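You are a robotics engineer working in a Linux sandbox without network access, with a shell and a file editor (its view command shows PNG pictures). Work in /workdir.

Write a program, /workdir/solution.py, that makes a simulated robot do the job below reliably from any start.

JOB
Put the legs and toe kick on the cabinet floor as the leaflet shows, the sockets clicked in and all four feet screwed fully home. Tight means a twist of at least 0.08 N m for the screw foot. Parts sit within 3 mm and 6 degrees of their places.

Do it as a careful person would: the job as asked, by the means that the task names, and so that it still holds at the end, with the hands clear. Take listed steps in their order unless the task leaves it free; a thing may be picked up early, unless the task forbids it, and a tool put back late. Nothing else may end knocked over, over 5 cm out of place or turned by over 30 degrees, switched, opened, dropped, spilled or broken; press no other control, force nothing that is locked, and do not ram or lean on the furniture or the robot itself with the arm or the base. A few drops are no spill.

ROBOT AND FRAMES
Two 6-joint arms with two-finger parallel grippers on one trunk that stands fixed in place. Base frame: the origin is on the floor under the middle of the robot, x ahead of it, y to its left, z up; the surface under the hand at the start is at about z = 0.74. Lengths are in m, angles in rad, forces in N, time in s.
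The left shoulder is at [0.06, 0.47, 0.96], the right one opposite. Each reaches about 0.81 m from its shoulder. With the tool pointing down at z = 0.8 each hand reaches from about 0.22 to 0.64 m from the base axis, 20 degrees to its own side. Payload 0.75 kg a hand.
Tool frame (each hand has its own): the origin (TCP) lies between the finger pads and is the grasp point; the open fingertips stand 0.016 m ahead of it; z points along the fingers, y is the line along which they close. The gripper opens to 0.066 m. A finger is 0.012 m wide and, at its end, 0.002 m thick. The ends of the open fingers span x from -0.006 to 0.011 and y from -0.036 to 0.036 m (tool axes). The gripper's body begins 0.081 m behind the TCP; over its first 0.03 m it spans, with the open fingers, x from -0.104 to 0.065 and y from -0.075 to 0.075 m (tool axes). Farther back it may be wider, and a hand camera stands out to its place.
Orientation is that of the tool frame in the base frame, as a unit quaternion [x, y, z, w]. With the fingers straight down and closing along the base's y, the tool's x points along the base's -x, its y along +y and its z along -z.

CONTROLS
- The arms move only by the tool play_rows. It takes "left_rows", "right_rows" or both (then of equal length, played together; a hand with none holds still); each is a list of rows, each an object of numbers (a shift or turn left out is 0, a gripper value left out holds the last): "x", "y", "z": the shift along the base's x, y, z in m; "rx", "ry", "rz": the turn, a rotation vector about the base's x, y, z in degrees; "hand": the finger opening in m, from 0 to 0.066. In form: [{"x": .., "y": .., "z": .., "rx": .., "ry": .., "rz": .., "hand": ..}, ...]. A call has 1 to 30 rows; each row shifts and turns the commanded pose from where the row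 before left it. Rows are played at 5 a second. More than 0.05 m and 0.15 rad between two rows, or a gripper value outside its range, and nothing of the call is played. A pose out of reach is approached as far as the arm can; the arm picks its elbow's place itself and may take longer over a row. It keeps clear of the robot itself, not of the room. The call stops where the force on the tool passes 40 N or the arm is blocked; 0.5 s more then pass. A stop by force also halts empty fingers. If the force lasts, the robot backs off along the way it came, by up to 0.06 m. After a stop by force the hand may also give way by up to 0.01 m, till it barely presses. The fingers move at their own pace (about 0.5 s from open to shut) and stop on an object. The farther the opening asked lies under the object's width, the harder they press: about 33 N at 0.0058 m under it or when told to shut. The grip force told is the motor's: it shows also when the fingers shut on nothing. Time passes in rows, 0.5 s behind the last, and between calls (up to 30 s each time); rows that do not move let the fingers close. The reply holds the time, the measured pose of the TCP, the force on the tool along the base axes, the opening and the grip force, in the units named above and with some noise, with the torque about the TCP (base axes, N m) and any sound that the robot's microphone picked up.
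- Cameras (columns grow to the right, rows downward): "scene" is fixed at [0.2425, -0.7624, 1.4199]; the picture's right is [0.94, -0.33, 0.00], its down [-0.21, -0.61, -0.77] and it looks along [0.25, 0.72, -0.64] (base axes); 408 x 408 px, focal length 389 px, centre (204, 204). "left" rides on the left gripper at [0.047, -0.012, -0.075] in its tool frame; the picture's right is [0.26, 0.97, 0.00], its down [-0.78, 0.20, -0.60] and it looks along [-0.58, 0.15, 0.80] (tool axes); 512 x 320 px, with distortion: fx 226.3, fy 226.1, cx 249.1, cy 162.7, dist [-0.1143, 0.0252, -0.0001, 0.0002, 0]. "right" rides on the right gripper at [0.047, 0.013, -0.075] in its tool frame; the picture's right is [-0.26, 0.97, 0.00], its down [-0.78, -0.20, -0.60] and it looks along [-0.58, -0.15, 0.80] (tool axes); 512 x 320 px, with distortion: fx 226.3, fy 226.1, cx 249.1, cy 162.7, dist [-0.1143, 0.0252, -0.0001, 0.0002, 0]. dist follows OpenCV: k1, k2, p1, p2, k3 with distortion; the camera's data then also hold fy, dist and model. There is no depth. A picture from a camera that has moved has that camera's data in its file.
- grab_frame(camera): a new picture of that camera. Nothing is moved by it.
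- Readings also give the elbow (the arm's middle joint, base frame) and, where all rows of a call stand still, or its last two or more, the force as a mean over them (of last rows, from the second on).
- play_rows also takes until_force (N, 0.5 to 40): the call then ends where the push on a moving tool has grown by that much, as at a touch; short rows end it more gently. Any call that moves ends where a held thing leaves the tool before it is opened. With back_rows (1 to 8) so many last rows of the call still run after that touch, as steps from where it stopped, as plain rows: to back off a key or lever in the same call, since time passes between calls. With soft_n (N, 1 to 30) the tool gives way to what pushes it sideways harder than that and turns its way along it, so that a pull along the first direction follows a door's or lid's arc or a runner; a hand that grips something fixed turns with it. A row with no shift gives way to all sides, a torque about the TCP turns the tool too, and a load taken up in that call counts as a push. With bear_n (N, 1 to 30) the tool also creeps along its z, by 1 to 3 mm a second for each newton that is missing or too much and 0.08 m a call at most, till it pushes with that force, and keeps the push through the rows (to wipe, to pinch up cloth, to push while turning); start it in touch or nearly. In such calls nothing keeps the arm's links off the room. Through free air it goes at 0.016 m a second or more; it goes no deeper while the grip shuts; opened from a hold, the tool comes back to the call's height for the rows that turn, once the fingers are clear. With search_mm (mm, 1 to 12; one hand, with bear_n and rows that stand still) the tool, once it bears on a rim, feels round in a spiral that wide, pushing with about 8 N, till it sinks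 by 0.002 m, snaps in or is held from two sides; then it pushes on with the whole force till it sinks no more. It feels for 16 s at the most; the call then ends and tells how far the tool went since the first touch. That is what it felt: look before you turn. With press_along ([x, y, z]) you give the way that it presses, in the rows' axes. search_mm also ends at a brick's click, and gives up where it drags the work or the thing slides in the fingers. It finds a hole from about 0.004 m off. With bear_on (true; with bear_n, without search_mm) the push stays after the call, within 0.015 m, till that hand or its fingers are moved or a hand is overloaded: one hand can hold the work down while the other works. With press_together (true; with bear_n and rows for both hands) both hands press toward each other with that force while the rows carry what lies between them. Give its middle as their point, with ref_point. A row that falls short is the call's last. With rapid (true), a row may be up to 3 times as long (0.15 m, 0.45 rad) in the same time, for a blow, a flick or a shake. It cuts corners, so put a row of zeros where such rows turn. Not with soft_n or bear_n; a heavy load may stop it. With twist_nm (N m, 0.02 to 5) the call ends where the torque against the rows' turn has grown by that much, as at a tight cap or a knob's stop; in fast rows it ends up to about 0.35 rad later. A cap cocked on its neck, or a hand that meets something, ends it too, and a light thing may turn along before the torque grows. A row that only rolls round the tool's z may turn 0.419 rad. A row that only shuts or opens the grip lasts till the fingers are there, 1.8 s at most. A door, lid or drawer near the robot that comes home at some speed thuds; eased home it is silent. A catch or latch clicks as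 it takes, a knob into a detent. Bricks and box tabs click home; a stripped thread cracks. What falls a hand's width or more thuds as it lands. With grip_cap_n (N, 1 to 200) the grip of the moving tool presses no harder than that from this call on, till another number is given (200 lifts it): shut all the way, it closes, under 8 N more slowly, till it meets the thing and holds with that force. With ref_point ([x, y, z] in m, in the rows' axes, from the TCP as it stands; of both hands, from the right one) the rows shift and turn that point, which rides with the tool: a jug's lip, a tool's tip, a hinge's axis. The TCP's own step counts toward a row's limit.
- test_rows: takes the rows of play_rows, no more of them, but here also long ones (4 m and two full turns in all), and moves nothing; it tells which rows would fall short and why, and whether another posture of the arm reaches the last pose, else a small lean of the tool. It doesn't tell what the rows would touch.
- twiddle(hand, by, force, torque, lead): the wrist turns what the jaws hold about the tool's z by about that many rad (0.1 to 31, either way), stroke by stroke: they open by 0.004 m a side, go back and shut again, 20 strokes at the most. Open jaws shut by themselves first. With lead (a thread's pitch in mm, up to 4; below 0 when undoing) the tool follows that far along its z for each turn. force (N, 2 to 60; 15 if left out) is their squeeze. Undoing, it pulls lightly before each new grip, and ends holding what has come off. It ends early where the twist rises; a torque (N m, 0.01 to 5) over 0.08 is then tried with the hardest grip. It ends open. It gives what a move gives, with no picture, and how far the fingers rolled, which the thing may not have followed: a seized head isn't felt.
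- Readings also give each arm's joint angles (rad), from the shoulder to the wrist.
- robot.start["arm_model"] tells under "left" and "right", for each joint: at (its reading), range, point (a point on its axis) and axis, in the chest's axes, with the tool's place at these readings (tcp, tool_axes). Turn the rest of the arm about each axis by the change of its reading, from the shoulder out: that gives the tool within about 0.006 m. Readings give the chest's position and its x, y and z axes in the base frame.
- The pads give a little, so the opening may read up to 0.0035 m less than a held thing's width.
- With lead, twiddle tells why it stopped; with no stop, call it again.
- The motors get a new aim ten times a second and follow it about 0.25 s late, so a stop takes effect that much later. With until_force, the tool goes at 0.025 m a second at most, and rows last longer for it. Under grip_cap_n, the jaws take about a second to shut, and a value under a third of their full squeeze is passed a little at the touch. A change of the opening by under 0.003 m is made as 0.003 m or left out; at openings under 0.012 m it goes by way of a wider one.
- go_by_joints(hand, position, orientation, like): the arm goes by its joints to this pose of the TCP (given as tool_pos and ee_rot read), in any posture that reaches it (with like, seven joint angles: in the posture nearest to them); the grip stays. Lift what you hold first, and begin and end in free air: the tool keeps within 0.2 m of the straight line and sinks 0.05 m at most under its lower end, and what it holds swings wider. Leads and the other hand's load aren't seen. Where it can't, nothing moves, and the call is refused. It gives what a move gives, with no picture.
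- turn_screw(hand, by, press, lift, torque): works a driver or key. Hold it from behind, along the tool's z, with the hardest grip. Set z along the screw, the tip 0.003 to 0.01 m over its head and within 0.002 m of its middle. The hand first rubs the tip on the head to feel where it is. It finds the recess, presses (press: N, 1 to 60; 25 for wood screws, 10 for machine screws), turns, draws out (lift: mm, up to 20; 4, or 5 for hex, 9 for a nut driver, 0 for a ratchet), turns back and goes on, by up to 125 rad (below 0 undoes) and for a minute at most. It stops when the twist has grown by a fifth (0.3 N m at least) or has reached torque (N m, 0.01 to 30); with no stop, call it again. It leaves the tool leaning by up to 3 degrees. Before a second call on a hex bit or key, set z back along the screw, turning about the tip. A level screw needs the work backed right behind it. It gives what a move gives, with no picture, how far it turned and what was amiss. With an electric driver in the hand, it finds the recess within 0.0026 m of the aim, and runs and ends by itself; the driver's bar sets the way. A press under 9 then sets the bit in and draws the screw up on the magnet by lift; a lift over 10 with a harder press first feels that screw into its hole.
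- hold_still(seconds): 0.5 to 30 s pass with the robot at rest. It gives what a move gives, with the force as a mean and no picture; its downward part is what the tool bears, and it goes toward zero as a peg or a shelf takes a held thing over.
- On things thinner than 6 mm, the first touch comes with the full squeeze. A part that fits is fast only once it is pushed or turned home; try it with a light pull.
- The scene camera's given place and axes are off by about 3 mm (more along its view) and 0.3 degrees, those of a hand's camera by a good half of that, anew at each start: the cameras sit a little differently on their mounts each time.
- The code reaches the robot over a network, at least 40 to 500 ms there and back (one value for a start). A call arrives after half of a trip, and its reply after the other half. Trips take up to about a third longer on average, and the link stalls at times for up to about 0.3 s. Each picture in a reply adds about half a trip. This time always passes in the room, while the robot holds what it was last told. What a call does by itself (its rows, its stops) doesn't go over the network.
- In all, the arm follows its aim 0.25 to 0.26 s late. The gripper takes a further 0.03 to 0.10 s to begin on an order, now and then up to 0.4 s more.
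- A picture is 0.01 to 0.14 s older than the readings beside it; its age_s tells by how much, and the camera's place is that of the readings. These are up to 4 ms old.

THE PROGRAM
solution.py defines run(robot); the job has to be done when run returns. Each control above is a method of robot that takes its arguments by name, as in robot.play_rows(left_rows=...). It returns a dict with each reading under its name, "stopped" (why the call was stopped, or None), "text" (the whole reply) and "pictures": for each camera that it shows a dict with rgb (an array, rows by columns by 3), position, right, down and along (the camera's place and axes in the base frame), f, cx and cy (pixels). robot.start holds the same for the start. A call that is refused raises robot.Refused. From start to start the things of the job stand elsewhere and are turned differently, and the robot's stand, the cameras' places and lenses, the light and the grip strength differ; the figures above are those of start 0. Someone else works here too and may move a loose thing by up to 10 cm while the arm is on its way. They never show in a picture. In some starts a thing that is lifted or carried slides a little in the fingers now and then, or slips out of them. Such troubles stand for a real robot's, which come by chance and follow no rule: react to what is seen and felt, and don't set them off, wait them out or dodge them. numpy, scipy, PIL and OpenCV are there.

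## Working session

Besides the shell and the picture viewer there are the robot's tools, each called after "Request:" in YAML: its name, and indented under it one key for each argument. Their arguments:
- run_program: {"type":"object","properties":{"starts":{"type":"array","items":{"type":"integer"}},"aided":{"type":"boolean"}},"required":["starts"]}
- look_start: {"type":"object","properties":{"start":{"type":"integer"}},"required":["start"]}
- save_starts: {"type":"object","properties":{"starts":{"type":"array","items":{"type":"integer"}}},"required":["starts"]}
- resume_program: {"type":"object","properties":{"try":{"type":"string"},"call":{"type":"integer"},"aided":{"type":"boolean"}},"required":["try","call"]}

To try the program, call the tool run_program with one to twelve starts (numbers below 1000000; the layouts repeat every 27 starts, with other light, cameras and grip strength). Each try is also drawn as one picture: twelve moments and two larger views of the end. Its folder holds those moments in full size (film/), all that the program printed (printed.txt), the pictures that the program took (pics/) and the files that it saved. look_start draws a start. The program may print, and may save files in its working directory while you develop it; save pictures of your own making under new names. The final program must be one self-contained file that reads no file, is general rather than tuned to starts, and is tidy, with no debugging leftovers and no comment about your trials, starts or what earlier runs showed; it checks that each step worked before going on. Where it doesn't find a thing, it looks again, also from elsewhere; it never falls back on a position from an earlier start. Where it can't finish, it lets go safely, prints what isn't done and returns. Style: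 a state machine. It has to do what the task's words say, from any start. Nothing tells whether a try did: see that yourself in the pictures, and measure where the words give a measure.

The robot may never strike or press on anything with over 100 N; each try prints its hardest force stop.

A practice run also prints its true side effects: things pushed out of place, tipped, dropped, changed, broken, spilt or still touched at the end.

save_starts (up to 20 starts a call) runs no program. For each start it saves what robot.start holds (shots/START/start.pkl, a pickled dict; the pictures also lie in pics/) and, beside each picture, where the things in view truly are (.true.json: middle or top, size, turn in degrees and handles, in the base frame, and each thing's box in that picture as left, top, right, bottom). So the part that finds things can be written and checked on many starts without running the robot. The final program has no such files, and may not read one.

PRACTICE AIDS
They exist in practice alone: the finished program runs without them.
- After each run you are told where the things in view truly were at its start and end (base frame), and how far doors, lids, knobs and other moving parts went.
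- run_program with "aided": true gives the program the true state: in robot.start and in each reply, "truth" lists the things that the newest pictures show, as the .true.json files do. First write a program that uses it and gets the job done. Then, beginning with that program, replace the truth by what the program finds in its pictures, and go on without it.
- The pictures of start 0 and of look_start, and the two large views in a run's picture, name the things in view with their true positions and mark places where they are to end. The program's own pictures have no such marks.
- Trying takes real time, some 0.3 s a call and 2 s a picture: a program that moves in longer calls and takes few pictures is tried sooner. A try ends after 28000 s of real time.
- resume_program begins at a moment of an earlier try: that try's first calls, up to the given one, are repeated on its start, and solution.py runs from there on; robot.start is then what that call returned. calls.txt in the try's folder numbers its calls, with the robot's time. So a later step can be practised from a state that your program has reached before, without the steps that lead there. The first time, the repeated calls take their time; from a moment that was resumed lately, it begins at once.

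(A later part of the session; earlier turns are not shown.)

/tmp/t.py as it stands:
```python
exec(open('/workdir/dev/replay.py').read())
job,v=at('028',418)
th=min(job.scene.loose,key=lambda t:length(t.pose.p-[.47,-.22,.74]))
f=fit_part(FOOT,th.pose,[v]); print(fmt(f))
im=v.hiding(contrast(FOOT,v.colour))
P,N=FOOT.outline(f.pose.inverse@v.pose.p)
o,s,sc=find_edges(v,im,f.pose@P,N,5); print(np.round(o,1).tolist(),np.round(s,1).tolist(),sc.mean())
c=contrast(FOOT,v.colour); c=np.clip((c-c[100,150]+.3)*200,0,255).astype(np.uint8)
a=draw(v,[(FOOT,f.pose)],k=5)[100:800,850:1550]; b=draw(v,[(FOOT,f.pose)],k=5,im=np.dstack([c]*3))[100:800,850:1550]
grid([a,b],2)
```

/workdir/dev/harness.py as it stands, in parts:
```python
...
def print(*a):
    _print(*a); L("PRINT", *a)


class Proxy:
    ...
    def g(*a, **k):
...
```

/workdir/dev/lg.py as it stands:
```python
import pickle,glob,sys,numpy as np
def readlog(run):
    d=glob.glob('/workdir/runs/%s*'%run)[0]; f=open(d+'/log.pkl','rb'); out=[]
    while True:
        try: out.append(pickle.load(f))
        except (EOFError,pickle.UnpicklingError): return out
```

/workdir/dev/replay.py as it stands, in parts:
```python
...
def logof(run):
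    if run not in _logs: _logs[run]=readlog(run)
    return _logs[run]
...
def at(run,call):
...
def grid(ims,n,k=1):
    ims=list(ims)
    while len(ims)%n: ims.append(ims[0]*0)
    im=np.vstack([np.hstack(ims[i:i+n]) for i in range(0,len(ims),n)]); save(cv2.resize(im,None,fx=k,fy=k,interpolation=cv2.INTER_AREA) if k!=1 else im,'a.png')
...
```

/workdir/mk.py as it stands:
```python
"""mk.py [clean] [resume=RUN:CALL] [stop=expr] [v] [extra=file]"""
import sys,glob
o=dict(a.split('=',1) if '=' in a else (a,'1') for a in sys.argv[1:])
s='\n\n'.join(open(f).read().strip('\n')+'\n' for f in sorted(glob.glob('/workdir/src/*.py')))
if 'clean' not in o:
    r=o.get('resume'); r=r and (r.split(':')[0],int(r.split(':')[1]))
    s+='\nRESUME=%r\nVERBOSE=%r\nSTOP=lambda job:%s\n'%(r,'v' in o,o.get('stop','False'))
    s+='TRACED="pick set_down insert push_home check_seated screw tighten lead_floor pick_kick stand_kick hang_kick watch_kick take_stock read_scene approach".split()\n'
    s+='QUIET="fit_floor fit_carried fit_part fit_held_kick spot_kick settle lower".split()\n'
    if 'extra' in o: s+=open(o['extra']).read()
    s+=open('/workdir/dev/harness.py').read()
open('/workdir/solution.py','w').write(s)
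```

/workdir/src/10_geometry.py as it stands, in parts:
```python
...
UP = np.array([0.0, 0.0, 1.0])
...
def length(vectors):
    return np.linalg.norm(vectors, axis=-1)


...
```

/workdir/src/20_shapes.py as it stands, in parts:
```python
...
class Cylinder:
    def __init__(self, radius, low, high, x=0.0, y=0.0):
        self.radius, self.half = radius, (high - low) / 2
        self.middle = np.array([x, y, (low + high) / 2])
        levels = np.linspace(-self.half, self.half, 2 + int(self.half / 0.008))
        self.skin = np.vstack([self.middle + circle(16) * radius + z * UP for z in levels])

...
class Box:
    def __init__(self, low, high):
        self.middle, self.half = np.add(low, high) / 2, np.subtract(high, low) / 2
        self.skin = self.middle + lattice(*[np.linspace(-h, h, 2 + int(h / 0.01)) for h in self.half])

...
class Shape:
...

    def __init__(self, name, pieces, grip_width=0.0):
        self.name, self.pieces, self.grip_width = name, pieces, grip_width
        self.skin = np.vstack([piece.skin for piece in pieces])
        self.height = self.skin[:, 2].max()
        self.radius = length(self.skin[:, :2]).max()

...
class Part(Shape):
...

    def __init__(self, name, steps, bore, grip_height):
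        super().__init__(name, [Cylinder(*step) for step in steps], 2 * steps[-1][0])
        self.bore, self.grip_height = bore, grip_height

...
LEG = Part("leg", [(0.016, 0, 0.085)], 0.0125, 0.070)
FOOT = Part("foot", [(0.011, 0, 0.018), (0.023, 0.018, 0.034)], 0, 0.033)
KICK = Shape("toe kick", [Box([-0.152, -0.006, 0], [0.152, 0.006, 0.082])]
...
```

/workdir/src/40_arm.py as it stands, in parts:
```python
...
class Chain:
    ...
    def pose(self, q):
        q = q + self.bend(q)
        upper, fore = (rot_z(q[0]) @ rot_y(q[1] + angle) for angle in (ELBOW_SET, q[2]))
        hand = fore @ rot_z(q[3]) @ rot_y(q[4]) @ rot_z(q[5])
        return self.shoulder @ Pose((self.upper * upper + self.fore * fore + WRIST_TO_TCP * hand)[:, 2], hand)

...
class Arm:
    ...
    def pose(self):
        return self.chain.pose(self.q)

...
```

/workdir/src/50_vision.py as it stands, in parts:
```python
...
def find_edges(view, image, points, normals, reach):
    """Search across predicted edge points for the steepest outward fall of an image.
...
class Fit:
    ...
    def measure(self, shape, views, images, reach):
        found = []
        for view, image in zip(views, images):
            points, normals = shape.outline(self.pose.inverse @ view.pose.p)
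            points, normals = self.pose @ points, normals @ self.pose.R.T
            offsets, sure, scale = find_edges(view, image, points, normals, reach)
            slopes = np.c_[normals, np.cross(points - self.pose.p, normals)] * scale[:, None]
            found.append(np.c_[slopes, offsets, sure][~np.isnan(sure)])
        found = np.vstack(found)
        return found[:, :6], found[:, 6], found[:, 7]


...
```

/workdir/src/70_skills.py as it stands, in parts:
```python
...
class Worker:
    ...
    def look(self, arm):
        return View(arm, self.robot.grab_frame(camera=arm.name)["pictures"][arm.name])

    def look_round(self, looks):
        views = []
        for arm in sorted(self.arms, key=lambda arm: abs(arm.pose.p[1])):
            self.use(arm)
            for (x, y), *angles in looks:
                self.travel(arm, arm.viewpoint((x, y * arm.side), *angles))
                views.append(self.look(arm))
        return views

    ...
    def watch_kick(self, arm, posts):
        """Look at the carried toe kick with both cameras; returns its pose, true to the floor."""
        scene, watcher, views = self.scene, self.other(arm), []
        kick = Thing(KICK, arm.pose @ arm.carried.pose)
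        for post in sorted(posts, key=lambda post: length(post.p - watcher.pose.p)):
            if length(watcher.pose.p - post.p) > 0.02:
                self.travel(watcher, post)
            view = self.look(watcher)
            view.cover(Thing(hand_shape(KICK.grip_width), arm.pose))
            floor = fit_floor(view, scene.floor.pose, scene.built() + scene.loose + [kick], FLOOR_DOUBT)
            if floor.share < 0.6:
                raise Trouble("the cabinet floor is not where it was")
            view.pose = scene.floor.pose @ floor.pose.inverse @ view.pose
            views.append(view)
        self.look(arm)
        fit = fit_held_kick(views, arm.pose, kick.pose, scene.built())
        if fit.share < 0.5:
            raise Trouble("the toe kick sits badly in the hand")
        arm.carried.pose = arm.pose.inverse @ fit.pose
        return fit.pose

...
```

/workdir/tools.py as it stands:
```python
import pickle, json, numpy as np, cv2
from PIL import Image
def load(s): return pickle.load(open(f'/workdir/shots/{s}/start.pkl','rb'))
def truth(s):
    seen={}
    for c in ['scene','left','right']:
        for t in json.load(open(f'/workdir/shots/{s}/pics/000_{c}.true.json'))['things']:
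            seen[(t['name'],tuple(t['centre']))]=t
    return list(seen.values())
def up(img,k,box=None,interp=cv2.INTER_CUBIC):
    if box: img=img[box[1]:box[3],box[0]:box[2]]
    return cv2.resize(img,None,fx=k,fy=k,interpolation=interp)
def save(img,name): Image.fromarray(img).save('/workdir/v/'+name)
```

View /workdir/v/a.png

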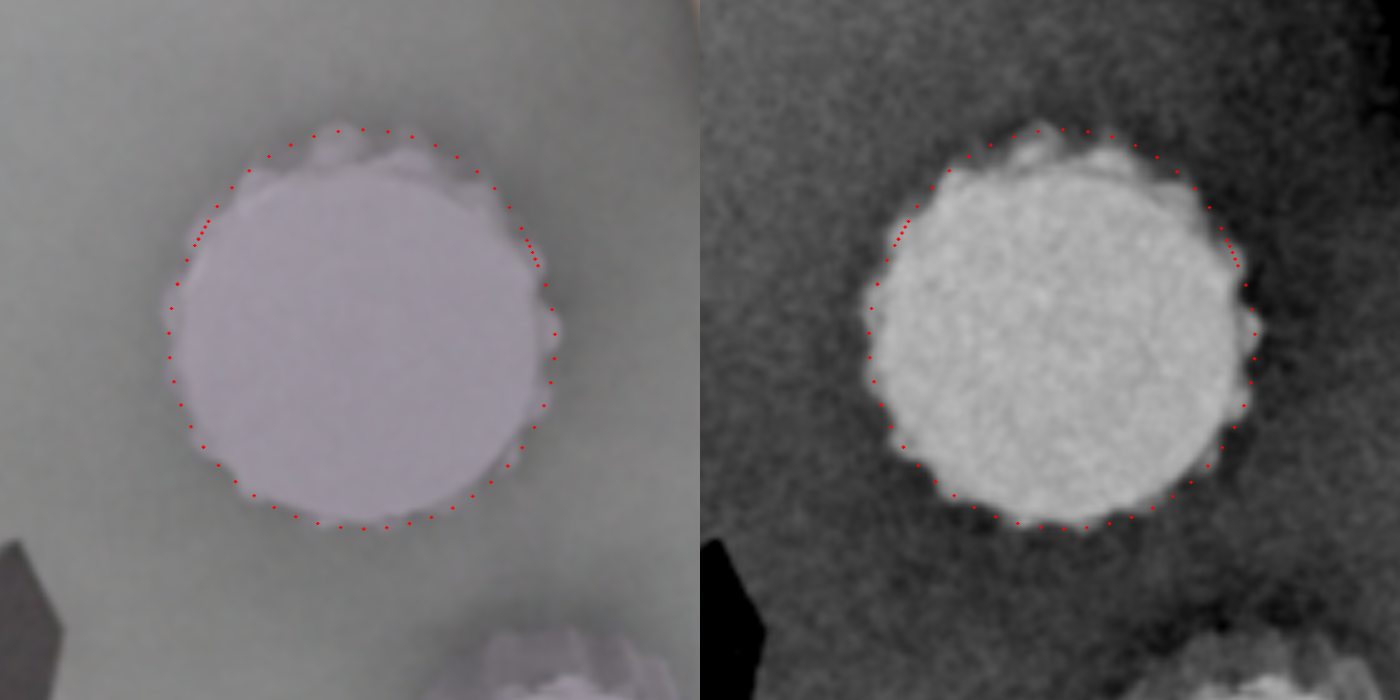

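```bash
cd /workdir && python - <<'EOF'
import re
def sub(f,a,b,n=1):
    s=open(f).read(); assert s.count(a)>=1,(f,a); open(f,'w').write(s.replace(a,b) if n==0 else s.replace(a,b,n))
open('/workdir/dev/ed.py','w').write('''def sub(f,a,b,n=1):
    f='/workdir/src/'+[g for g in __import__('os').listdir('/workdir/src') if g.startswith(str(f))][0] if not str(f).startswith('/') else f
    s=open(f).read(); assert s.count(a)>=1,(f,a)
    assert n!=1 or s.count(a)==1,('ambiguous',f,a)
    open(f,'w').write(s.replace(a,b))
''')
EOF
python - <<'EOF'
exec(open('/workdir/dev/ed.py').read())
sub(20,'''    def __init__(self, name, pieces, grip_width=0.0):
        self.name, self.pieces, self.grip_width = name, pieces, grip_width''','''    def __init__(self, name, pieces, grip_width=0.0, ribs=0.0):
        self.name, self.pieces, self.grip_width = name, pieces, grip_width
        self.ribs = ribs   # how far the true outline strays from that of the pieces''')
sub(20,'''    def __init__(self, name, steps, bore, grip_height):
        super().__init__(name, [Cylinder(*step) for step in steps], 2 * steps[-1][0])''','''    def __init__(self, name, steps, bore, grip_height, ribs=0.0):
        super().__init__(name, [Cylinder(*step) for step in steps], 2 * steps[-1][0], ribs)''')
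sub(20,'(0.023, 0.018, 0.034)], 0, 0.033)','(0.0228, 0.018, 0.034)], 0, 0.033, ribs=0.0013)')
sub(50,'''            offsets, sure, scale = find_edges(view, image, points, normals, reach)
            slopes = np.c_[normals, np.cross(points - self.pose.p, normals)] * scale[:, None]
            found.append(np.c_[slopes, offsets, sure][~np.isnan(sure)])''','''            blur = max(shape.ribs * view.focal[0] / length(self.pose @ (shape.height * UP) - view.pose.p), 1)
            offsets, sure, scale = find_edges(view, image, points, normals, round(reach * blur ** 0.7))
            slopes = np.c_[normals, np.cross(points - self.pose.p, normals)] * scale[:, None]
            found.append(np.c_[slopes / blur, offsets / blur, sure][~np.isnan(sure)])''')
sub(70,'''        self.look(arm)
        fit = fit_held_kick''','''        fit = fit_held_kick''')
EOF
python /tmp/t.py | head -1; python mk.py v resume=028_start1:415 "stop=job.troubles>0"
```

```text
<[ 470.7 -221.9  737.8] y0.0 l0.0> share 0.83 n 48
```

Request:
resume_program:
  try: "028_start1"
  call: 415
  aided: true

```text
start 1: the program ran to its end; ended at 1016 s after 81 calls; force stops 3, the hardest at 40 N; side effects: cl foot1 is still touched; picture: runs/029_start1/film.png
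truly, at the start (base frame, m): cabinet floor middle [0.411, 0.032, 0.749], turned -94.0 degrees; cabinet leg middle [0.43, 0.315, 0.782], turned -47.0 degrees; cabinet leg middle [0.7, 0.186, 0.782], turned 9.0 degrees; cabinet leg middle [0.364, -0.226, 0.782], turned -89.0 degrees; cabinet leg middle [0.612, -0.189, 0.782], turned 178.0 degrees; toe kick middle [0.621, 0.02, 0.781], turned -90.0 degrees; leg socket middle [0.353, 0.32, 0.76], turned -18.0 degrees; leg socket middle [0.402, 0.449, 0.76], turned -118.0 degrees; leg socket middle [0.549, 0.245, 0.76], turned -70.0 degrees; leg socket middle [0.678, 0.31, 0.76], turned 173.0 degrees; screw foot middle [0.38, -0.36, 0.757], turned -117.0 degrees; screw foot middle [0.463, -0.224, 0.757], turned 177.0 degrees; screw foot middle [0.298, -0.313, 0.757], turned -62.0 degrees; screw foot middle [0.539, -0.234, 0.757], turned 169.0 degrees
truly, at the end (base frame, m): cabinet floor middle [0.364, -0.013, 0.749], turned -99.0 degrees; cabinet leg middle [0.46, 0.084, 0.806], turned -145.0 degrees; cabinet leg middle [0.332, 0.104, 0.806], turned -38.0 degrees; cabinet leg middle [0.425, -0.133, 0.806], turned -125.0 degrees; cabinet leg middle [0.297, -0.114, 0.806], turned -175.0 degrees; toe kick middle [0.304, -0.004, 0.799], turned -99.0 degrees; leg socket middle [0.332, 0.104, 0.768], turned -55.0 degrees; leg socket middle [0.426, -0.134, 0.768], turned -140.0 degrees; leg socket middle [0.46, 0.083, 0.768], turned -170.0 degrees; leg socket middle [0.297, -0.113, 0.768], turned 103.0 degrees; screw foot middle [0.38, -0.36, 0.757], turned -117.0 degrees; screw foot middle [0.425, -0.131, 0.848], turned -173.0 degrees; screw foot middle [0.298, -0.313, 0.757], turned -62.0 degrees; screw foot middle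 [0.539, -0.234, 0.757], turned 169.0 degrees; leaflet middle [0.813, -0.107, 0.873], turned -93.0 degrees
FEET: the right hand missed the foot
troubles 1 calls 496
```

```bash
cd /workdir && cat runs/029_start1/log.txt | cut -c1-200
```

```text
STEP FEET call 415 t0 cpu0
> pick R foot@<[ 471.4 -222.   738.8] y0.0 l0.0> <[ 471.4 -222.   771.8] y165.0 l0.0> #415
  #416 t865 l 30  p [ 299.7  426.5 1021.8] F [13.3 -2.5  3.4] M [  0. -31.  -5.] o66.0 
  #417 t872 r 28  p [ 468.4 -228.9  832.3] F [-12.   -7.3   1.7] M [-11.  22.  -4.] o65.6 
  =fit_part#418 <[ 471.2 -221.9  738.4] y0.0 l0.0> share 0.82 n 47
  > approach R <[ 471.2 -221.9  771.4] y165.0 l0.0> #418
    #419 t873 r 4  p [ 468.8 -234.5  786. ] F [3.4 1.5 5.6] M [-10.  30.  -3.] o65.6 
    #420 t875 r 5  p [ 466.2 -231.5  775.2] F [4.1 1.9 5.6] M [-27.  23.   7.] o65.6 
    =settle#420 0.7
  #421 t876 r 4  p [ 465.7 -231.1  774.9] F [-6.7 -5.3  4.8] M [ 27. -36.   3.] o45.9 
  #422 t878 r 3  p [ 464.8 -231.5  790.3] F [-1.5 -1.3 -9. ] M [ 20. -25.  -1.] o45.9 
> insert R 3 #422
  #423 t884 r 30  p [ 455.9 -183.   904. ] F [-16.4 -12.6  -1.9] M [ 11. -28.  -3.] o45.9 
  #424 t890 r 25  p [ 441.8 -136.8  905.9] F [-11.  -10.6   0.1] M [-10.  30.  -6.] o45.9 
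  =fit_carried#425 <[ 0.2 -0.4 34.7] y164.8 l0.7>
  =fit_floor#425 <[374.7  -5.  740. ] y-95.9 l0.0> share 0.99 n 85
  #426 t892 r 4  p [ 440.4 -134.2  895.6] F [3.  4.5 5.2] M [-27.  18.  -5.] o45.9 
    #427 t893 r 3  p [ 438.7 -135.4  891.3] F [-7.1 -4.1  1.6] M [ 12. -32.  -3.] o45.9 
    #428 t894 r 3  p [ 440.  -134.5  893. ] F [-6.  -4.6  1. ] M [-31.  17.   3.] o45.9 
  =settle#428 0.9
    #429 t896 r 4  p [ 438.5 -135.7  888.6] F [3.1 4.7 3.9] M [-27.  12.   0.] o45.9 
    #430 t897 r 4  p [ 439.4 -135.5  884.4] F [-3.4 -1.6  3.9] M [-30.  22.  -2.] o45.9 
    #431 t898 r 4  p [ 440.2 -134.6  879.9] F [2.5 3.2 4.9] M [-35.  19.   2.] o45.9 
    #432 t900 r 4  p [ 440.5 -134.6  874.4] F [-3.9 -3.5  3.8] M [-20.   9.  -2.] o45.9 
  =lower#432 -2.1
  > push_home R <[ 442.6 -123.   873.8] y-66.0 l0.7> -2.1 #432
    #433 t901 r 4  p [ 441.3 -133.8  874.5] F [-11.   -9.5  11.4] M [24. -4. -7.] o45.9 
    = True
  #434 t903 r 4  p [ 442.3 -132.8  878.4] F [-13.  -11.9  -2.2] M [ 2. 17.  0.] o45.9 
  #435 t904 r 4  p [ 443.  -132.6  878.4] F [-11.9 -10.4  -1.2] M [-11.  30.   0.] o66.0 
  #436 t906 r 5  p [ 443.6 -132.8  923.9] F [ 5.3  3.2 -5.7] M [12. -6.  2.] o66.0 
  > check_seated R foot 3 #436
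    =fit_floor#437 <[375.4  -4.5 739.5] y-95.7 l0.1> share 0.92 n 120
    =fit_part#437 <[ 444.1 -121.6  835.4] y-95.7 l0.1> share 1.00 n 58
    = <[ 444.  -122.   838.6] y-95.7 l0.1>
STEP FEET call 437 t906 cpu0
> screw R 3 #437
  =fit_floor#438 <[375.4  -4.6 739.6] y-95.7 l0.1> share 0.93 n 118
  #439 t908 r 5  p [ 444.7 -132.8  925.3] F [13.8 10.7 -1.8] M [-16.  32.  -5.] o66.0 
  > approach R <[ 443.9 -121.9  871.7] y19.2 l0.1> #439
    #440 t909 r 4  p [ 440.9 -133.5  888.4] F [3.3 3.2 4.7] M [-13.  27.   4.] o66.0 
    #441 t911 r 5  p [ 440.4 -134.3  873.6] F [-0.5  0.2  3.1] M [4. 0. 7.] o66.0 
    =settle#441 1.1
  #442 t912 r 4  p [ 440.7 -134.8  873.3] F [7.5 7.4 7.2] M [  1. -25.   0.] o46.2 
  #443 t914 r 5  p [ 440.4 -135.2  873.6] F [ 3.5  3.7 34.6] M [ 27. -35.   3.] o46.2 
  #444 t922 r 19 {'twist_nm': 0.1} p [ 440.8 -135.4  870.5] F [-1.  -2.2 30.9] M [ 78. -25.   3.] o46.2 
  #445 t924 r 5  p [ 443.  -132.7  872.9] F [-18.4 -16.1  -3. ] M [14.  5. -7.] o46.2 
  #446 t925 r 4  p [ 444.4 -131.3  872.4] F [10.1  9.3  1.9] M [-19.  24.  -6.] o66.0 
  #447 t927 r 3  p [ 440.8 -135.   873.6] F [-2.9 -2.7 -7.5] M [ 31. -17.  -1.] o66.0 
  #448 t931 r 19  p [ 442.7 -134.1  878.9] F [-1.5 -1.9 -5. ] M [ 28. -15.  -3.] o66.0 
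  > approach R <[ 443.9 -121.9  869.1] y19.7 l0.1> #448
    #449 t932 r 1  p [ 440.2 -134.8  877.8] F [18.4 16.  -1.5] M [-30.  13.  -2.] o66.0 
    #450 t933 r 3  p [ 440.3 -133.6  871.8] F [-1.2  0.   3.1] M [-18.  11.   1.] o66.0 
    =settle#450 1.2
  #451 t935 r 4  p [ 440.1 -133.8  871.7] F [-15.7 -13.9   0.1] M [ 34. -13.   1.] o45.9 
  #452 t936 r 5  p [ 440.3 -134.2  872.2] F [-3.6 -3.1 31.5] M [ 68. -32.  -6.] o45.9 
  #453 t941 r 19 {'twist_nm': 0.1} p [ 443.3 -135.   869.6] F [10.   9.4  3.6] M [-11.  39.  -6.] o45.9 stopped in row 15 (right hand): the force on the tool passed its limit at 40 N (the readings are
  > tighten R #453
    #454 t942 r 5  p [ 442.5 -135.8  869.9] F [-11.3  -8.1  -4.5] M [ 38. -40.   2.] o45.9 stopped in row 4 (right hand): the force on the tool passed its limit at 40 N (the readings are from after th
    #455 t944 r 6 {'twist_nm': 0.12} p [ 442.6 -136.2  870.2] F [ 1.2  1.1 -0.5] M [32. -7.  4.] o45.9 
    = False
  #456 t946 r 4  p [ 442.1 -135.8  871.1] F [-1.7 -1.5 -8.4] M [ 41. -15.   1.] o45.9 
  #457 t947 r 4  p [ 442.8 -135.9  871.8] F [ 3.1  3.9 -6.1] M [-7.  0. -1.] o66.0 
  #458 t948 r 3  p [ 443.1 -135.8  886.2] F [ 0.3  0.4 -7.7] M [ 0. -8.  2.] o66.0 
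  #459 t952 r 14  p [ 446.5 -136.2  904.3] F [-10.4  -9.7  -0.5] M [ 3. 17. -4.] o66.0 
  > approach R <[ 443.9 -121.9  867.2] y19.5 l0.1> #459
    #460 t953 r 2  p [ 437.6 -133.9  868.7] F [1.7 0.8 4.3] M [-12.   0.   5.] o66.0 
    #461 t954 r 3  p [ 439.3 -135.7  866.8] F [18.1 17.2 -1.4] M [-29.  17.   2.] o66.0 
      #462 t955 r 3  p [ 441.9 -134.9  869.3] F [-1.7  0.  -7. ] M [-21.  28.  -8.] o66.0 
    =settle#462 1.0
  #463 t957 r 4  p [ 442.7 -134.4  872.3] F [-2.5 -1.2 -4.3] M [-41.  38.  -3.] o46.2 
  #464 t958 r 5  p [ 439.7 -136.2  871.2] F [-3.1 -2.2 19.2] M [ 96. -43.   2.] o46.2 
  #465 t964 r 19 {'twist_nm': 0.1} p [ 438.9 -137.6  868. ] F [-8.8 -6.6 15.2] M [ 59. -44.   7.] o46.2 
  #466 t965 r 5  p [ 439.1 -136.7  877.3] F [-6.3 -6.  -4.9] M [20.  0. -4.] o46.2 
  #467 t967 r 4  p [ 440.8 -136.7  878.8] F [-8.4 -7.9 -4. ] M [12.  2. -2.] o66.0 
  #468 t968 r 3  p [ 440.8 -137.   886.6] F [-0.8 -1.  -5.2] M [13. -5. -4.] o66.0 
  #469 t972 r 19  p [ 443.4 -135.7  902.7] F [-10.9 -11.7  -0.8] M [-3. 17. -4.] o66.0 
  > approach R <[ 443.9 -121.9  864.6] y20.4 l0.1> #469
    #470 t973 r 2  p [ 437.3 -137.3  865.4] F [14.6 14.6 -1.2] M [-30.  16.   1.] o66.0 
    #471 t975 r 3  p [ 440.5 -135.4  863.1] F [11.6 12.4 -2.9] M [-29.  18.   3.] o66.0 
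      #472 t976 r 3  p [ 442.9 -134.   868.2] F [ 1.1  2.  -5.9] M [ 8. -3.  3.] o66.0 
      #473 t977 r 3  p [ 441.8 -133.4  868.4] F [14.4 12.5 -1.4] M [-6. 20.  4.] o66.0 
    =settle#473 0.9
  #474 t978 r 4  p [ 441.4 -133.5  868.8] F [ 0.1 -0.6 -1. ] M [ 38. -35.   4.] o46.2 
  #475 t980 r 5  p [ 438.2 -136.   869.7] F [-10.1  -8.8  19. ] M [104. -40.   1.] o46.2 
  #476 t986 r 19 {'twist_nm': 0.1} p [ 437.3 -137.4  866.6] F [-8.4 -9.  17.9] M [ 65. -50.  26.] o46.2 
  #477 t988 r 5  p [ 436.9 -135.7  877.2] F [-7.6 -6.3 -3.5] M [ -8.  34. -12.] o46.2 
  #478 t989 r 4  p [ 438.5 -135.7  878. ] F [-1.9 -1.8 -2.1] M [-18.  19.  -5.] o66.0 
  #479 t990 r 3  p [ 439.4 -135.1  886.9] F [-0.2  0.8 -5.3] M [ 11. -12.  -1.] o66.0 
  #480 t995 r 19  p [ 441.7 -135.   902.5] F [-6.1 -6.   1.6] M [ 4.  3. -1.] o66.0 
  > approach R <[ 443.9 -121.9  862.7] y21.0 l0.1> #480
    #481 t996 r 2  p [ 440.3 -135.7  871.7] F [9.5 9.3 2.6] M [-27.  15.  -4.] o66.0 
    #482 t997 r 4  p [ 439.3 -136.4  856.1] F [3.2 3.  5.5] M [-26.  18.   3.] o66.0 
      #483 t998 r 3  p [ 441.7 -133.1  863.3] F [-3.9 -2.1 -6.4] M [ 8. -5.  4.] o66.0 
    =settle#483 1.4
  #484 t1000 r 4  p [ 442.5 -134.1  864. ] F [2.1 1.6 0.3] M [  8. -26.   6.] o43.9 
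  #485 t1001 r 5  p [ 439.6 -137.   864.8] F [-4.1 -4.  19.2] M [111. -29.   1.] o43.5 
  #486 t1002 r 19 {'twist_nm': 0.1} p [ 440.7 -138.1  863.9] F [5.9 4.6 0.3] M [-30.  19.  -1.] o43.5 stopped in row 2 (right hand): the torque grew by the amount asked; the commanded pose is now the 
  > tighten R #486
    #487 t1004 r 5  p [ 440.3 -138.8  863.6] F [5.4 5.1 1. ] M [-5.  4. -3.] o43.5 stopped in row 4 (right hand): the force on the tool passed its limit at 40 N (the readings are from after the stop);
    #488 t1006 r 6 {'twist_nm': 0.12} p [ 440.4 -139.6  863.7] F [-12.2 -11.1  -0.8] M [ 39. -23.   4.] o43.5 
    = False
  #489 t1007 r 4  p [ 439.9 -139.4  864.1] F [-6.6 -5.9 -6. ] M [36. -5.  4.] o43.5 
  #490 t1008 r 4  p [ 440.7 -139.2  865.4] F [ 7.1  7.3 -5. ] M [-24.  17.  -1.] o66.0 
  #491 t1010 r 3  p [ 441.6 -139.2  880.8] F [-2.5 -1.  -7.1] M [ 14. -29.  -1.] o66.0 
  #492 t1010 r 1  p [ 442.1 -138.9  881.5] F [ 8.7  9.4 -4.3] M [-20.   7.  -3.] o66.0 
  > approach R <[ 443.9 -121.9  862.7] y19.8 l0.1> #492
    #493 t1011 r 1  p [ 441.1 -136.1  876.4] F [19.4 16.3 -2.5] M [-25.  12.   2.] o66.0 
    #494 t1013 r 4  p [ 440.9 -133.3  868.2] F [ 0.1 -0.5  4.9] M [-15.  30.  -7.] o66.0 
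      #495 t1014 r 3  p [ 440.7 -133.4  864.7] F [-2.9 -2.7  3.7] M [-9. 22. -3.] o66.0 
    =settle#495 1.1
  #496 t1016 r 4  p [ 442.1 -134.8  864.7] F [-11.9  -9.9   1.5] M [ 19. -33.   3.] o41.5 
PRINT FEET: the right hand missed the foot
STEP RECOVER call 496 t1016 cpu1
END call 496 t1016 cpu1
```

View /workdir/runs/029_start1/film.png

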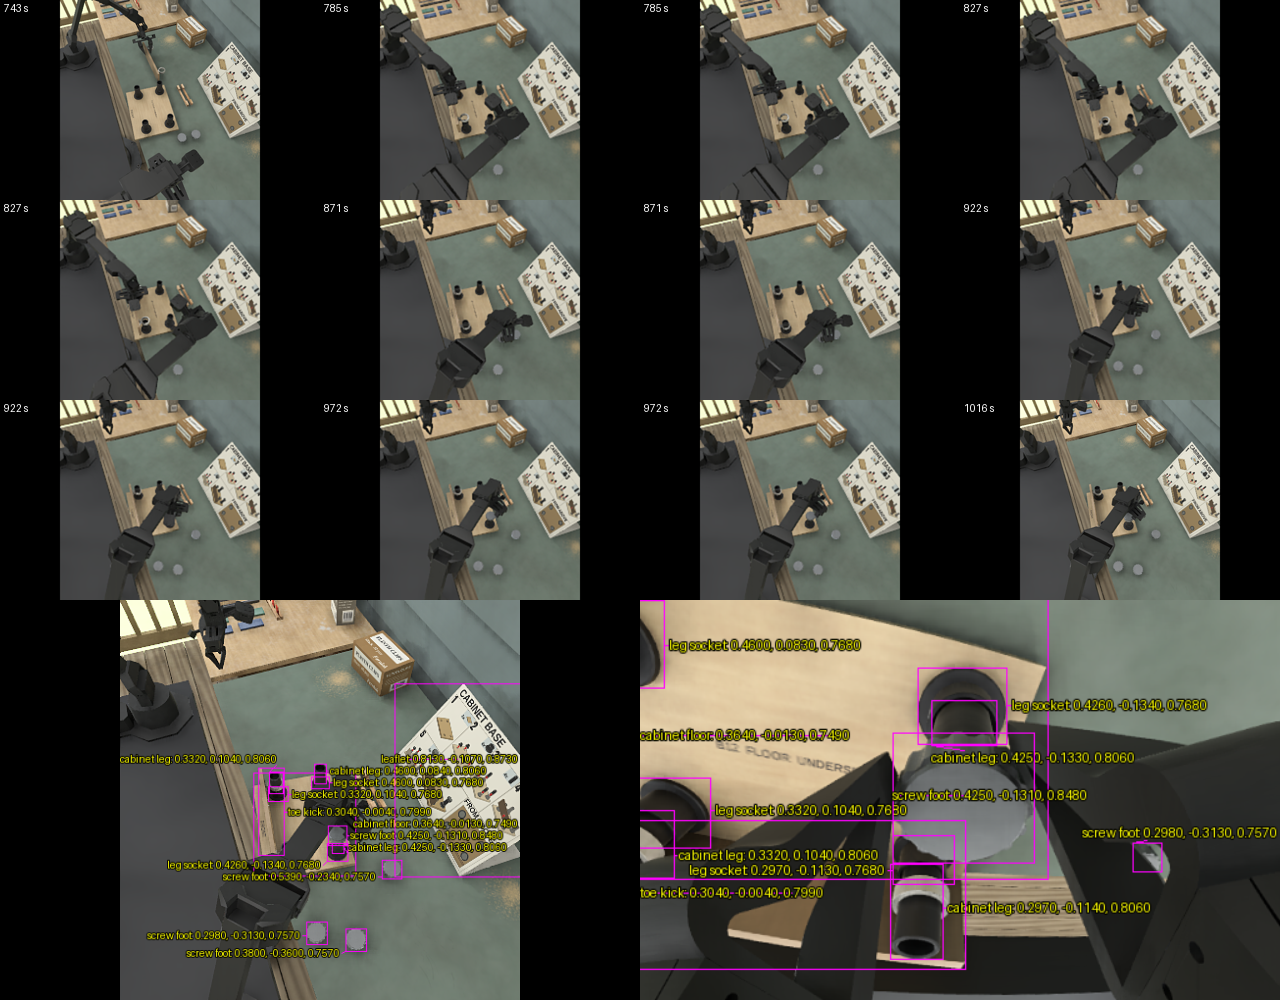

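```bash
cd /workdir && cat > /tmp/t.py <<'EOF'
exec(open('/workdir/dev/replay.py').read())
for name,n,k,r in logof('029'):
    if n in (444,453,476,486,443,496): print(n,k if n==443 else '',r['text'],'\n')
    if name=='grab_frame':
        print(n,[(t['name'][-4:],t['centre'],t.get('tilt'),t['yaw']) for t in r['truth'] if abs(t['centre'][0]-.425)<.01 and abs(t['centre'][1]+.133)<.01])
EOF
python /tmp/t.py; ls runs/029_start1/film runs/029_start1
```

```text
418 []
425 []
437 []
438 []
443 {'right_rows': [{'x': -0.005205304287509205, 'y': -0.004348966382639152, 'z': -0.020606119951977142, 'rx': -1.9262439392038198, 'ry': 2.010007029752792, 'rz': 0.03988752667133882}, {'x': -0.00582485437597724, 'y': -0.004926880032766701, 'z': -0.020176598845664473, 'rx': -1.9292297817814206, 'ry': 2.0070864138430347, 'rz': 0.04395070267090554}, {'x': 0.0, 'y': 0.0, 'z': 0.001000000000000112, 'rx': -1.5669202235623235e-15, 'ry': 3.9406576760752435e-15, 'rz': 3.4300915065838136e-15}, {'x': 0.0, 'y': 0.0, 'z': -0.001000000000000112, 'rx': 1.5669202235623235e-15, 'ry': -3.9406576760752435e-15, 'rz': -3.4300915065838136e-15}, {'x': 0.0, 'y': 0.0, 'z': 0.0, 'rx': 0.0, 'ry': 0.0, 'rz': 0.0}]} clock: 913.9
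left_tool_pos: [0.2968, 0.427, 1.0224]
left_ee_rot: [0.1, 0.994, 0.037, 0.011]
left_contact_force: [2.3, 0.2, -0.9]
left_moment: [0.01, -0.02, -0.01]
left_opening: 0.066
left_finger_force: 0.0
left_joint angles: [0.243, -0.391, 0.0, 2.091, -0.075, 1.433, 0.051]
left_elbow: [0.0021, 0.4839, 1.26]
right_tool_pos: [0.4404, -0.1352, 0.8736]
right_ee_rot: [0.981, 0.189, -0.027, 0.036]
right_contact_force: [3.5, 3.7, 34.6]
right_moment: [0.27, -0.35, 0.03]
right_opening: 0.0462
right_finger_force: 32.9
right_joint angles: [0.735, 0.681, 0.0, 1.171, -0.035, 1.372, -2.78]
right_elbow: [0.2343, -0.312, 1.1559]
right joints allow a turn about the tool's z of: [5.76, -0.175]
chest position: [-0.0002, 0.0001, 0.96]
chest axes: [[1.0, 0.0, 0.0005], [0.0, 1.0, -0.0002], [-0.0005, 0.0002, 1.0]]
stops so far: 1, the hardest at 40 N 

444  clock: 922.3
left_tool_pos: [0.2967, 0.427, 1.0226]
left_ee_rot: [0.1, 0.994, 0.037, 0.011]
left_contact_force: [2.9, 0.0, 0.5]
left_moment: [0.02, -0.03, -0.05]
left_opening: 0.066
left_finger_force: 0.1
left_joint angles: [0.243, -0.393, 0.0, 2.091, -0.075, 1.433, 0.051]
left_elbow: [0.0021, 0.4839, 1.26]
right_tool_pos: [0.4408, -0.1354, 0.8705]
right_ee_rot: [0.854, 0.518, -0.041, 0.023]
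right_contact_force: [-1.0, -2.2, 30.9]
right_moment: [0.78, -0.25, 0.03]
right_opening: 0.0462
right_finger_force: 32.4
right_joint angles: [0.733, 0.689, 0.0, 1.166, -0.03, 1.375, 2.789]
right_elbow: [0.236, -0.312, 1.1528]
right joints allow a turn about the tool's z of: [0.175, -5.76]
chest position: [-0.0002, 0.0, 0.96]
chest axes: [[1.0, 0.0, 0.0004], [0.0, 1.0, -0.0001], [-0.0004, 0.0001, 1.0]]
stops so far: 1, the hardest at 40 N 

453  clock: 941.0
left_tool_pos: [0.2966, 0.4269, 1.0228]
left_ee_rot: [0.1, 0.994, 0.036, 0.012]
left_contact_force: [2.9, -0.6, 3.5]
left_moment: [0.09, 0.28, -0.01]
left_opening: 0.066
left_finger_force: 0.1
left_joint angles: [0.243, -0.393, 0.0, 2.091, -0.075, 1.433, 0.051]
left_elbow: [0.0021, 0.4839, 1.26]
right_tool_pos: [0.4433, -0.135, 0.8696]
right_ee_rot: [0.167, 0.985, -0.036, -0.014]
right_contact_force: [10.0, 9.4, 3.6]
right_moment: [-0.11, 0.39, -0.06]
right_opening: 0.0459
right_finger_force: 32.7
right_joint angles: [0.728, 0.686, 0.0, 1.173, -0.023, 1.356, 1.068]
right_elbow: [0.2361, -0.313, 1.1539]
right joints allow a turn about the tool's z of: [1.92, -4.014]
chest position: [0.0001, -0.0001, 0.96]
chest axes: [[1.0, 0.0, 0.0001], [0.0, 1.0, 0.0], [-0.0001, 0.0, 1.0]]
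stops so far: 2, the hardest at 40 N
stopped in row 15 (right hand): the force on the tool passed its limit at 40 N (the readings are from after the stop); the commanded pose is now the measured one 

476  clock: 985.8
left_tool_pos: [0.2964, 0.427, 1.0223]
left_ee_rot: [0.1, 0.994, 0.035, 0.012]
left_contact_force: [1.2, -0.5, 0.6]
left_moment: [0.03, 0.03, -0.01]
left_opening: 0.066
left_finger_force: 0.1
left_joint angles: [0.243, -0.394, 0.0, 2.094, -0.075, 1.429, 0.051]
left_elbow: [0.0011, 0.485, 1.2601]
right_tool_pos: [0.4373, -0.1374, 0.8666]
right_ee_rot: [0.848, 0.525, -0.052, 0.038]
right_contact_force: [-8.4, -9.0, 17.9]
right_moment: [0.65, -0.5, 0.26]
right_opening: 0.0462
right_finger_force: 32.5
right_joint angles: [0.745, 0.7, 0.0, 1.162, -0.056, 1.396, 2.789]
right_elbow: [0.236, -0.3078, 1.151]
right joints allow a turn about the tool's z of: [0.175, -5.76]
chest position: [0.0001, 0.0, 0.96]
chest axes: [[1.0, 0.0, 0.0002], [0.0, 1.0, -0.0002], [-0.0002, 0.0002, 1.0]]
stops so far: 3, the hardest at 40 N 

486  clock: 1002.4
left_tool_pos: [0.2965, 0.4271, 1.0233]
left_ee_rot: [0.1, 0.994, 0.036, 0.012]
left_contact_force: [-0.7, -0.4, -1.6]
left_moment: [-0.02, -0.17, 0.02]
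left_opening: 0.066
left_finger_force: 0.2
left_joint angles: [0.243, -0.394, 0.0, 2.091, -0.075, 1.435, 0.051]
left_elbow: [0.0012, 0.4841, 1.26]
right_tool_pos: [0.4407, -0.1381, 0.8639]
right_ee_rot: [0.982, 0.179, -0.045, 0.044]
right_contact_force: [5.9, 4.6, 0.3]
right_moment: [-0.3, 0.19, -0.01]
right_opening: 0.0435
right_finger_force: 33.1
right_joint angles: [0.728, 0.716, 0.0, 1.145, -0.028, 1.403, -2.768]
right_elbow: [0.24, -0.309, 1.147]
right joints allow a turn about the tool's z of: [5.76, -0.175]
chest position: [0.0002, -0.0001, 0.96]
chest axes: [[1.0, 0.0, 0.0], [0.0, 1.0, 0.0], [0.0, 0.0, 1.0]]
stops so far: 3, the hardest at 40 N
stopped in row 2 (right hand): the torque grew by the amount asked; the commanded pose is now the measured one 

496  clock: 1015.5
left_tool_pos: [0.2965, 0.4271, 1.0235]
left_ee_rot: [0.1, 0.994, 0.036, 0.012]
left_contact_force: [-0.8, -0.2, -0.2]
left_mean force: [-0.52, 0.08, -0.45]
left_moment: [-0.01, -0.05, 0.0]
left_opening: 0.066
left_finger_force: 0.0
left_joint angles: [0.243, -0.394, 0.0, 2.089, -0.075, 1.435, 0.051]
left_elbow: [0.0012, 0.4841, 1.26]
right_tool_pos: [0.4421, -0.1348, 0.8647]
right_ee_rot: [0.98, 0.196, -0.021, 0.032]
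right_contact_force: [-13.0, -9.6, 1.4]
right_mean force: [-11.95, -9.92, 1.48]
right_moment: [0.19, -0.33, 0.03]
right_opening: 0.0415
right_finger_force: 33.3
right_joint angles: [0.733, 0.686, 0.0, 1.194, -0.033, 1.332, -2.794]
right_elbow: [0.2351, -0.3119, 1.1549]
right joints allow a turn about the tool's z of: [5.76, -0.175]
chest position: [0.0002, -0.0001, 0.96]
chest axes: [[1.0, 0.0, 0.0], [0.0, 1.0, 0.0], [0.0, 0.0, 1.0]]
stops so far: 4, the hardest at 40 N 

runs/029_start1:
calls.txt
ck.pkl
film
film.png
log.pkl
log.txt
pics
printed.txt
solution.py

runs/029_start1/film:
00_743s.png
01_785s.png
02_785s.png
03_827s.png
04_827s.png
05_871s.png
06_871s.png
07_922s.png
08_922s.png
09_972s.png
10_972s.png
11_1016s.png
```

```bash
cd /workdir && cat > /tmp/t.py <<'EOF'
exec(open('/workdir/dev/replay.py').read())
job,v=at('029',425)
a=up(v.arm and [r for n,k,kk,r in logof('029') if k==425][0]['pictures']['right']['rgb'],1.25)
b=np.array(Image.open('/workdir/runs/029_start1/film.png').convert('RGB'))[600:1000,640:1280]
c=lambda im:up((255*(im/255.)**.6).astype(np.uint8),2.5,(170,80,470,330))
job,v=at('029',438)
d=up([r for n,k,kk,r in logof('029') if k==438][0]['pictures']['right']['rgb'],1.25)
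grid([c(a),c(b)],2)
for name,n,k,r in logof('029'):
    if n>436 and name=='play_rows': print(n,np.array(r['right_joint angles'])*1000,r['right_opening'],r['right_finger_force'])
EOF
python /tmp/t.py
```

```text
439 [  728.   663.     0.  1025.   -21.  1543. -2789.] 0.066 0.1
440 [  733.   654.     0.  1164.   -26.  1384. -2787.] 0.066 0.0
441 [  733.   682.     0.  1168.   -28.  1374. -2784.] 0.066 0.0
442 [  733.   682.     0.  1169.   -30.  1372. -2780.] 0.0462 33.1
443 [  735.   681.     0.  1171.   -35.  1372. -2780.] 0.0462 32.9
444 [ 733.  689.    0. 1166.  -30. 1375. 2789.] 0.0462 32.4
445 [ 733.  700.    0. 1140.  -30. 1393. 2793.] 0.0462 32.9
446 [ 733.  698.    0. 1141.  -30. 1379. 2791.] 0.066 0.1
447 [ 733.  698.    0. 1140.  -31. 1408. 2791.] 0.066 0.1
448 [  733.   698.     0.  1122.   -33.  1421. -2787.] 0.066 0.0
449 [  733.   679.     0.  1161.   -28.  1388. -2798.] 0.066 0.2
450 [  733.   677.     0.  1182.   -24.  1353. -2791.] 0.066 0.1
451 [  733.   681.     0.  1176.   -24.  1361. -2793.] 0.0459 33.0
452 [  733.   679.     0.  1178.   -26.  1361. -2791.] 0.0459 33.2
453 [ 728.  686.    0. 1173.  -23. 1356. 1068.] 0.0459 32.7
454 [ 728.  675.    0. 1192.  -23. 1340. 1068.] 0.0459 32.7
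455 [ 728.  675.    0. 1192.  -26. 1342. 1244.] 0.0459 33.2
456 [ 731.  675.    0. 1189.  -31. 1346. 1248.] 0.0459 33.1
457 [ 730.  674.    0. 1187.  -31. 1346. 1248.] 0.066 0.2
458 [ 730.  660.    0. 1162.  -31. 1384. 1246.] 0.066 0.1
459 [  726.   661.     0.  1101.   -35.  1456. -2793.] 0.066 0.0
460 [  738.   695.     0.  1162.   -30.  1384. -2786.] 0.066 0.1
461 [  733.   684.     0.  1189.   -26.  1353. -2782.] 0.066 0.0
462 [  731.   679.     0.  1187.   -30.  1346. -2789.] 0.066 0.0
463 [  731.   679.     0.  1176.   -30.  1354. -2791.] 0.0462 32.6
464 [  735.   703.     0.  1140.   -35.  1412. -2789.] 0.0462 32.7
465 [ 738.  700.    0. 1159.  -45. 1396. 2794.] 0.0462 32.3
466 [ 744.  710.    0. 1110.  -58. 1457. 2801.] 0.0462 32.3
467 [ 744.  710.    0. 1103.  -63. 1457. 2800.] 0.066 0.1
468 [ 744.  710.    0. 1079.  -63. 1494. 2800.] 0.066 0.1
469 [  740.   696.     0.  1047.   -58.  1524. -2791.] 0.066 0.2
470 [  735.   689.     0.  1183.   -30.  1370. -2803.] 0.066 0.0
471 [  731.   689.     0.  1190.   -24.  1340. -2803.] 0.066 0.2
472 [  730.   689.     0.  1173.   -24.  1353. -2803.] 0.066 0.1
473 [  733.   688.     0.  1175.   -30.  1353. -2796.] 0.066 0.1
474 [  735.   688.     0.  1173.   -30.  1356. -2796.] 0.0462 32.7
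475 [  737.   709.     0.  1134.   -33.  1421. -2796.] 0.0462 33.3
476 [ 745.  700.    0. 1162.  -56. 1396. 2789.] 0.0462 32.5
477 [ 754.  709.    0. 1115.  -73. 1456. 2798.] 0.0462 33.0
478 [ 754.  707.    0. 1112.  -79. 1454. 2798.] 0.066 0.0
479 [ 754.  709.    0. 1080.  -79. 1491. 2796.] 0.066 0.0
480 [  747.   689.     0.  1059.   -66.  1515. -2791.] 0.066 0.0
481 [  733.   686.     0.  1168.   -30.  1377. -2808.] 0.066 0.1
482 [  731.   698.     0.  1201.   -28.  1330. -2815.] 0.066 0.0
483 [  731.   700.     0.  1171.   -23.  1353. -2812.] 0.066 0.1
484 [  731.   700.     0.  1171.   -26.  1353. -2805.] 0.0439 33.3
485 [  731.   714.     0.  1145.   -30.  1405. -2803.] 0.0435 32.9
486 [  728.   716.     0.  1145.   -28.  1403. -2768.] 0.0435 33.1
487 [  726.   707.     0.  1161.   -26.  1389. -2770.] 0.0435 32.5
488 [  726.   707.     0.  1159.   -30.  1393. -2595.] 0.0435 32.1
489 [  730.   707.     0.  1157.   -35.  1396. -2590.] 0.0435 32.1
490 [  730.   707.     0.  1155.   -35.  1396. -2588.] 0.066 0.1
491 [  728.   691.     0.  1129.   -35.  1435. -2592.] 0.066 0.1
492 [  728.   689.     0.  1129.   -35.  1435. -2796.] 0.066 0.0
493 [  730.   674.     0.  1173.   -24.  1374. -2793.] 0.066 0.1
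494 [  735.   681.     0.  1189.   -31.  1340. -2786.] 0.066 0.0
495 [  735.   684.     0.  1194.   -31.  1332. -2789.] 0.066 0.1
496 [  733.   686.     0.  1194.   -33.  1332. -2794.] 0.0415 33.3
```

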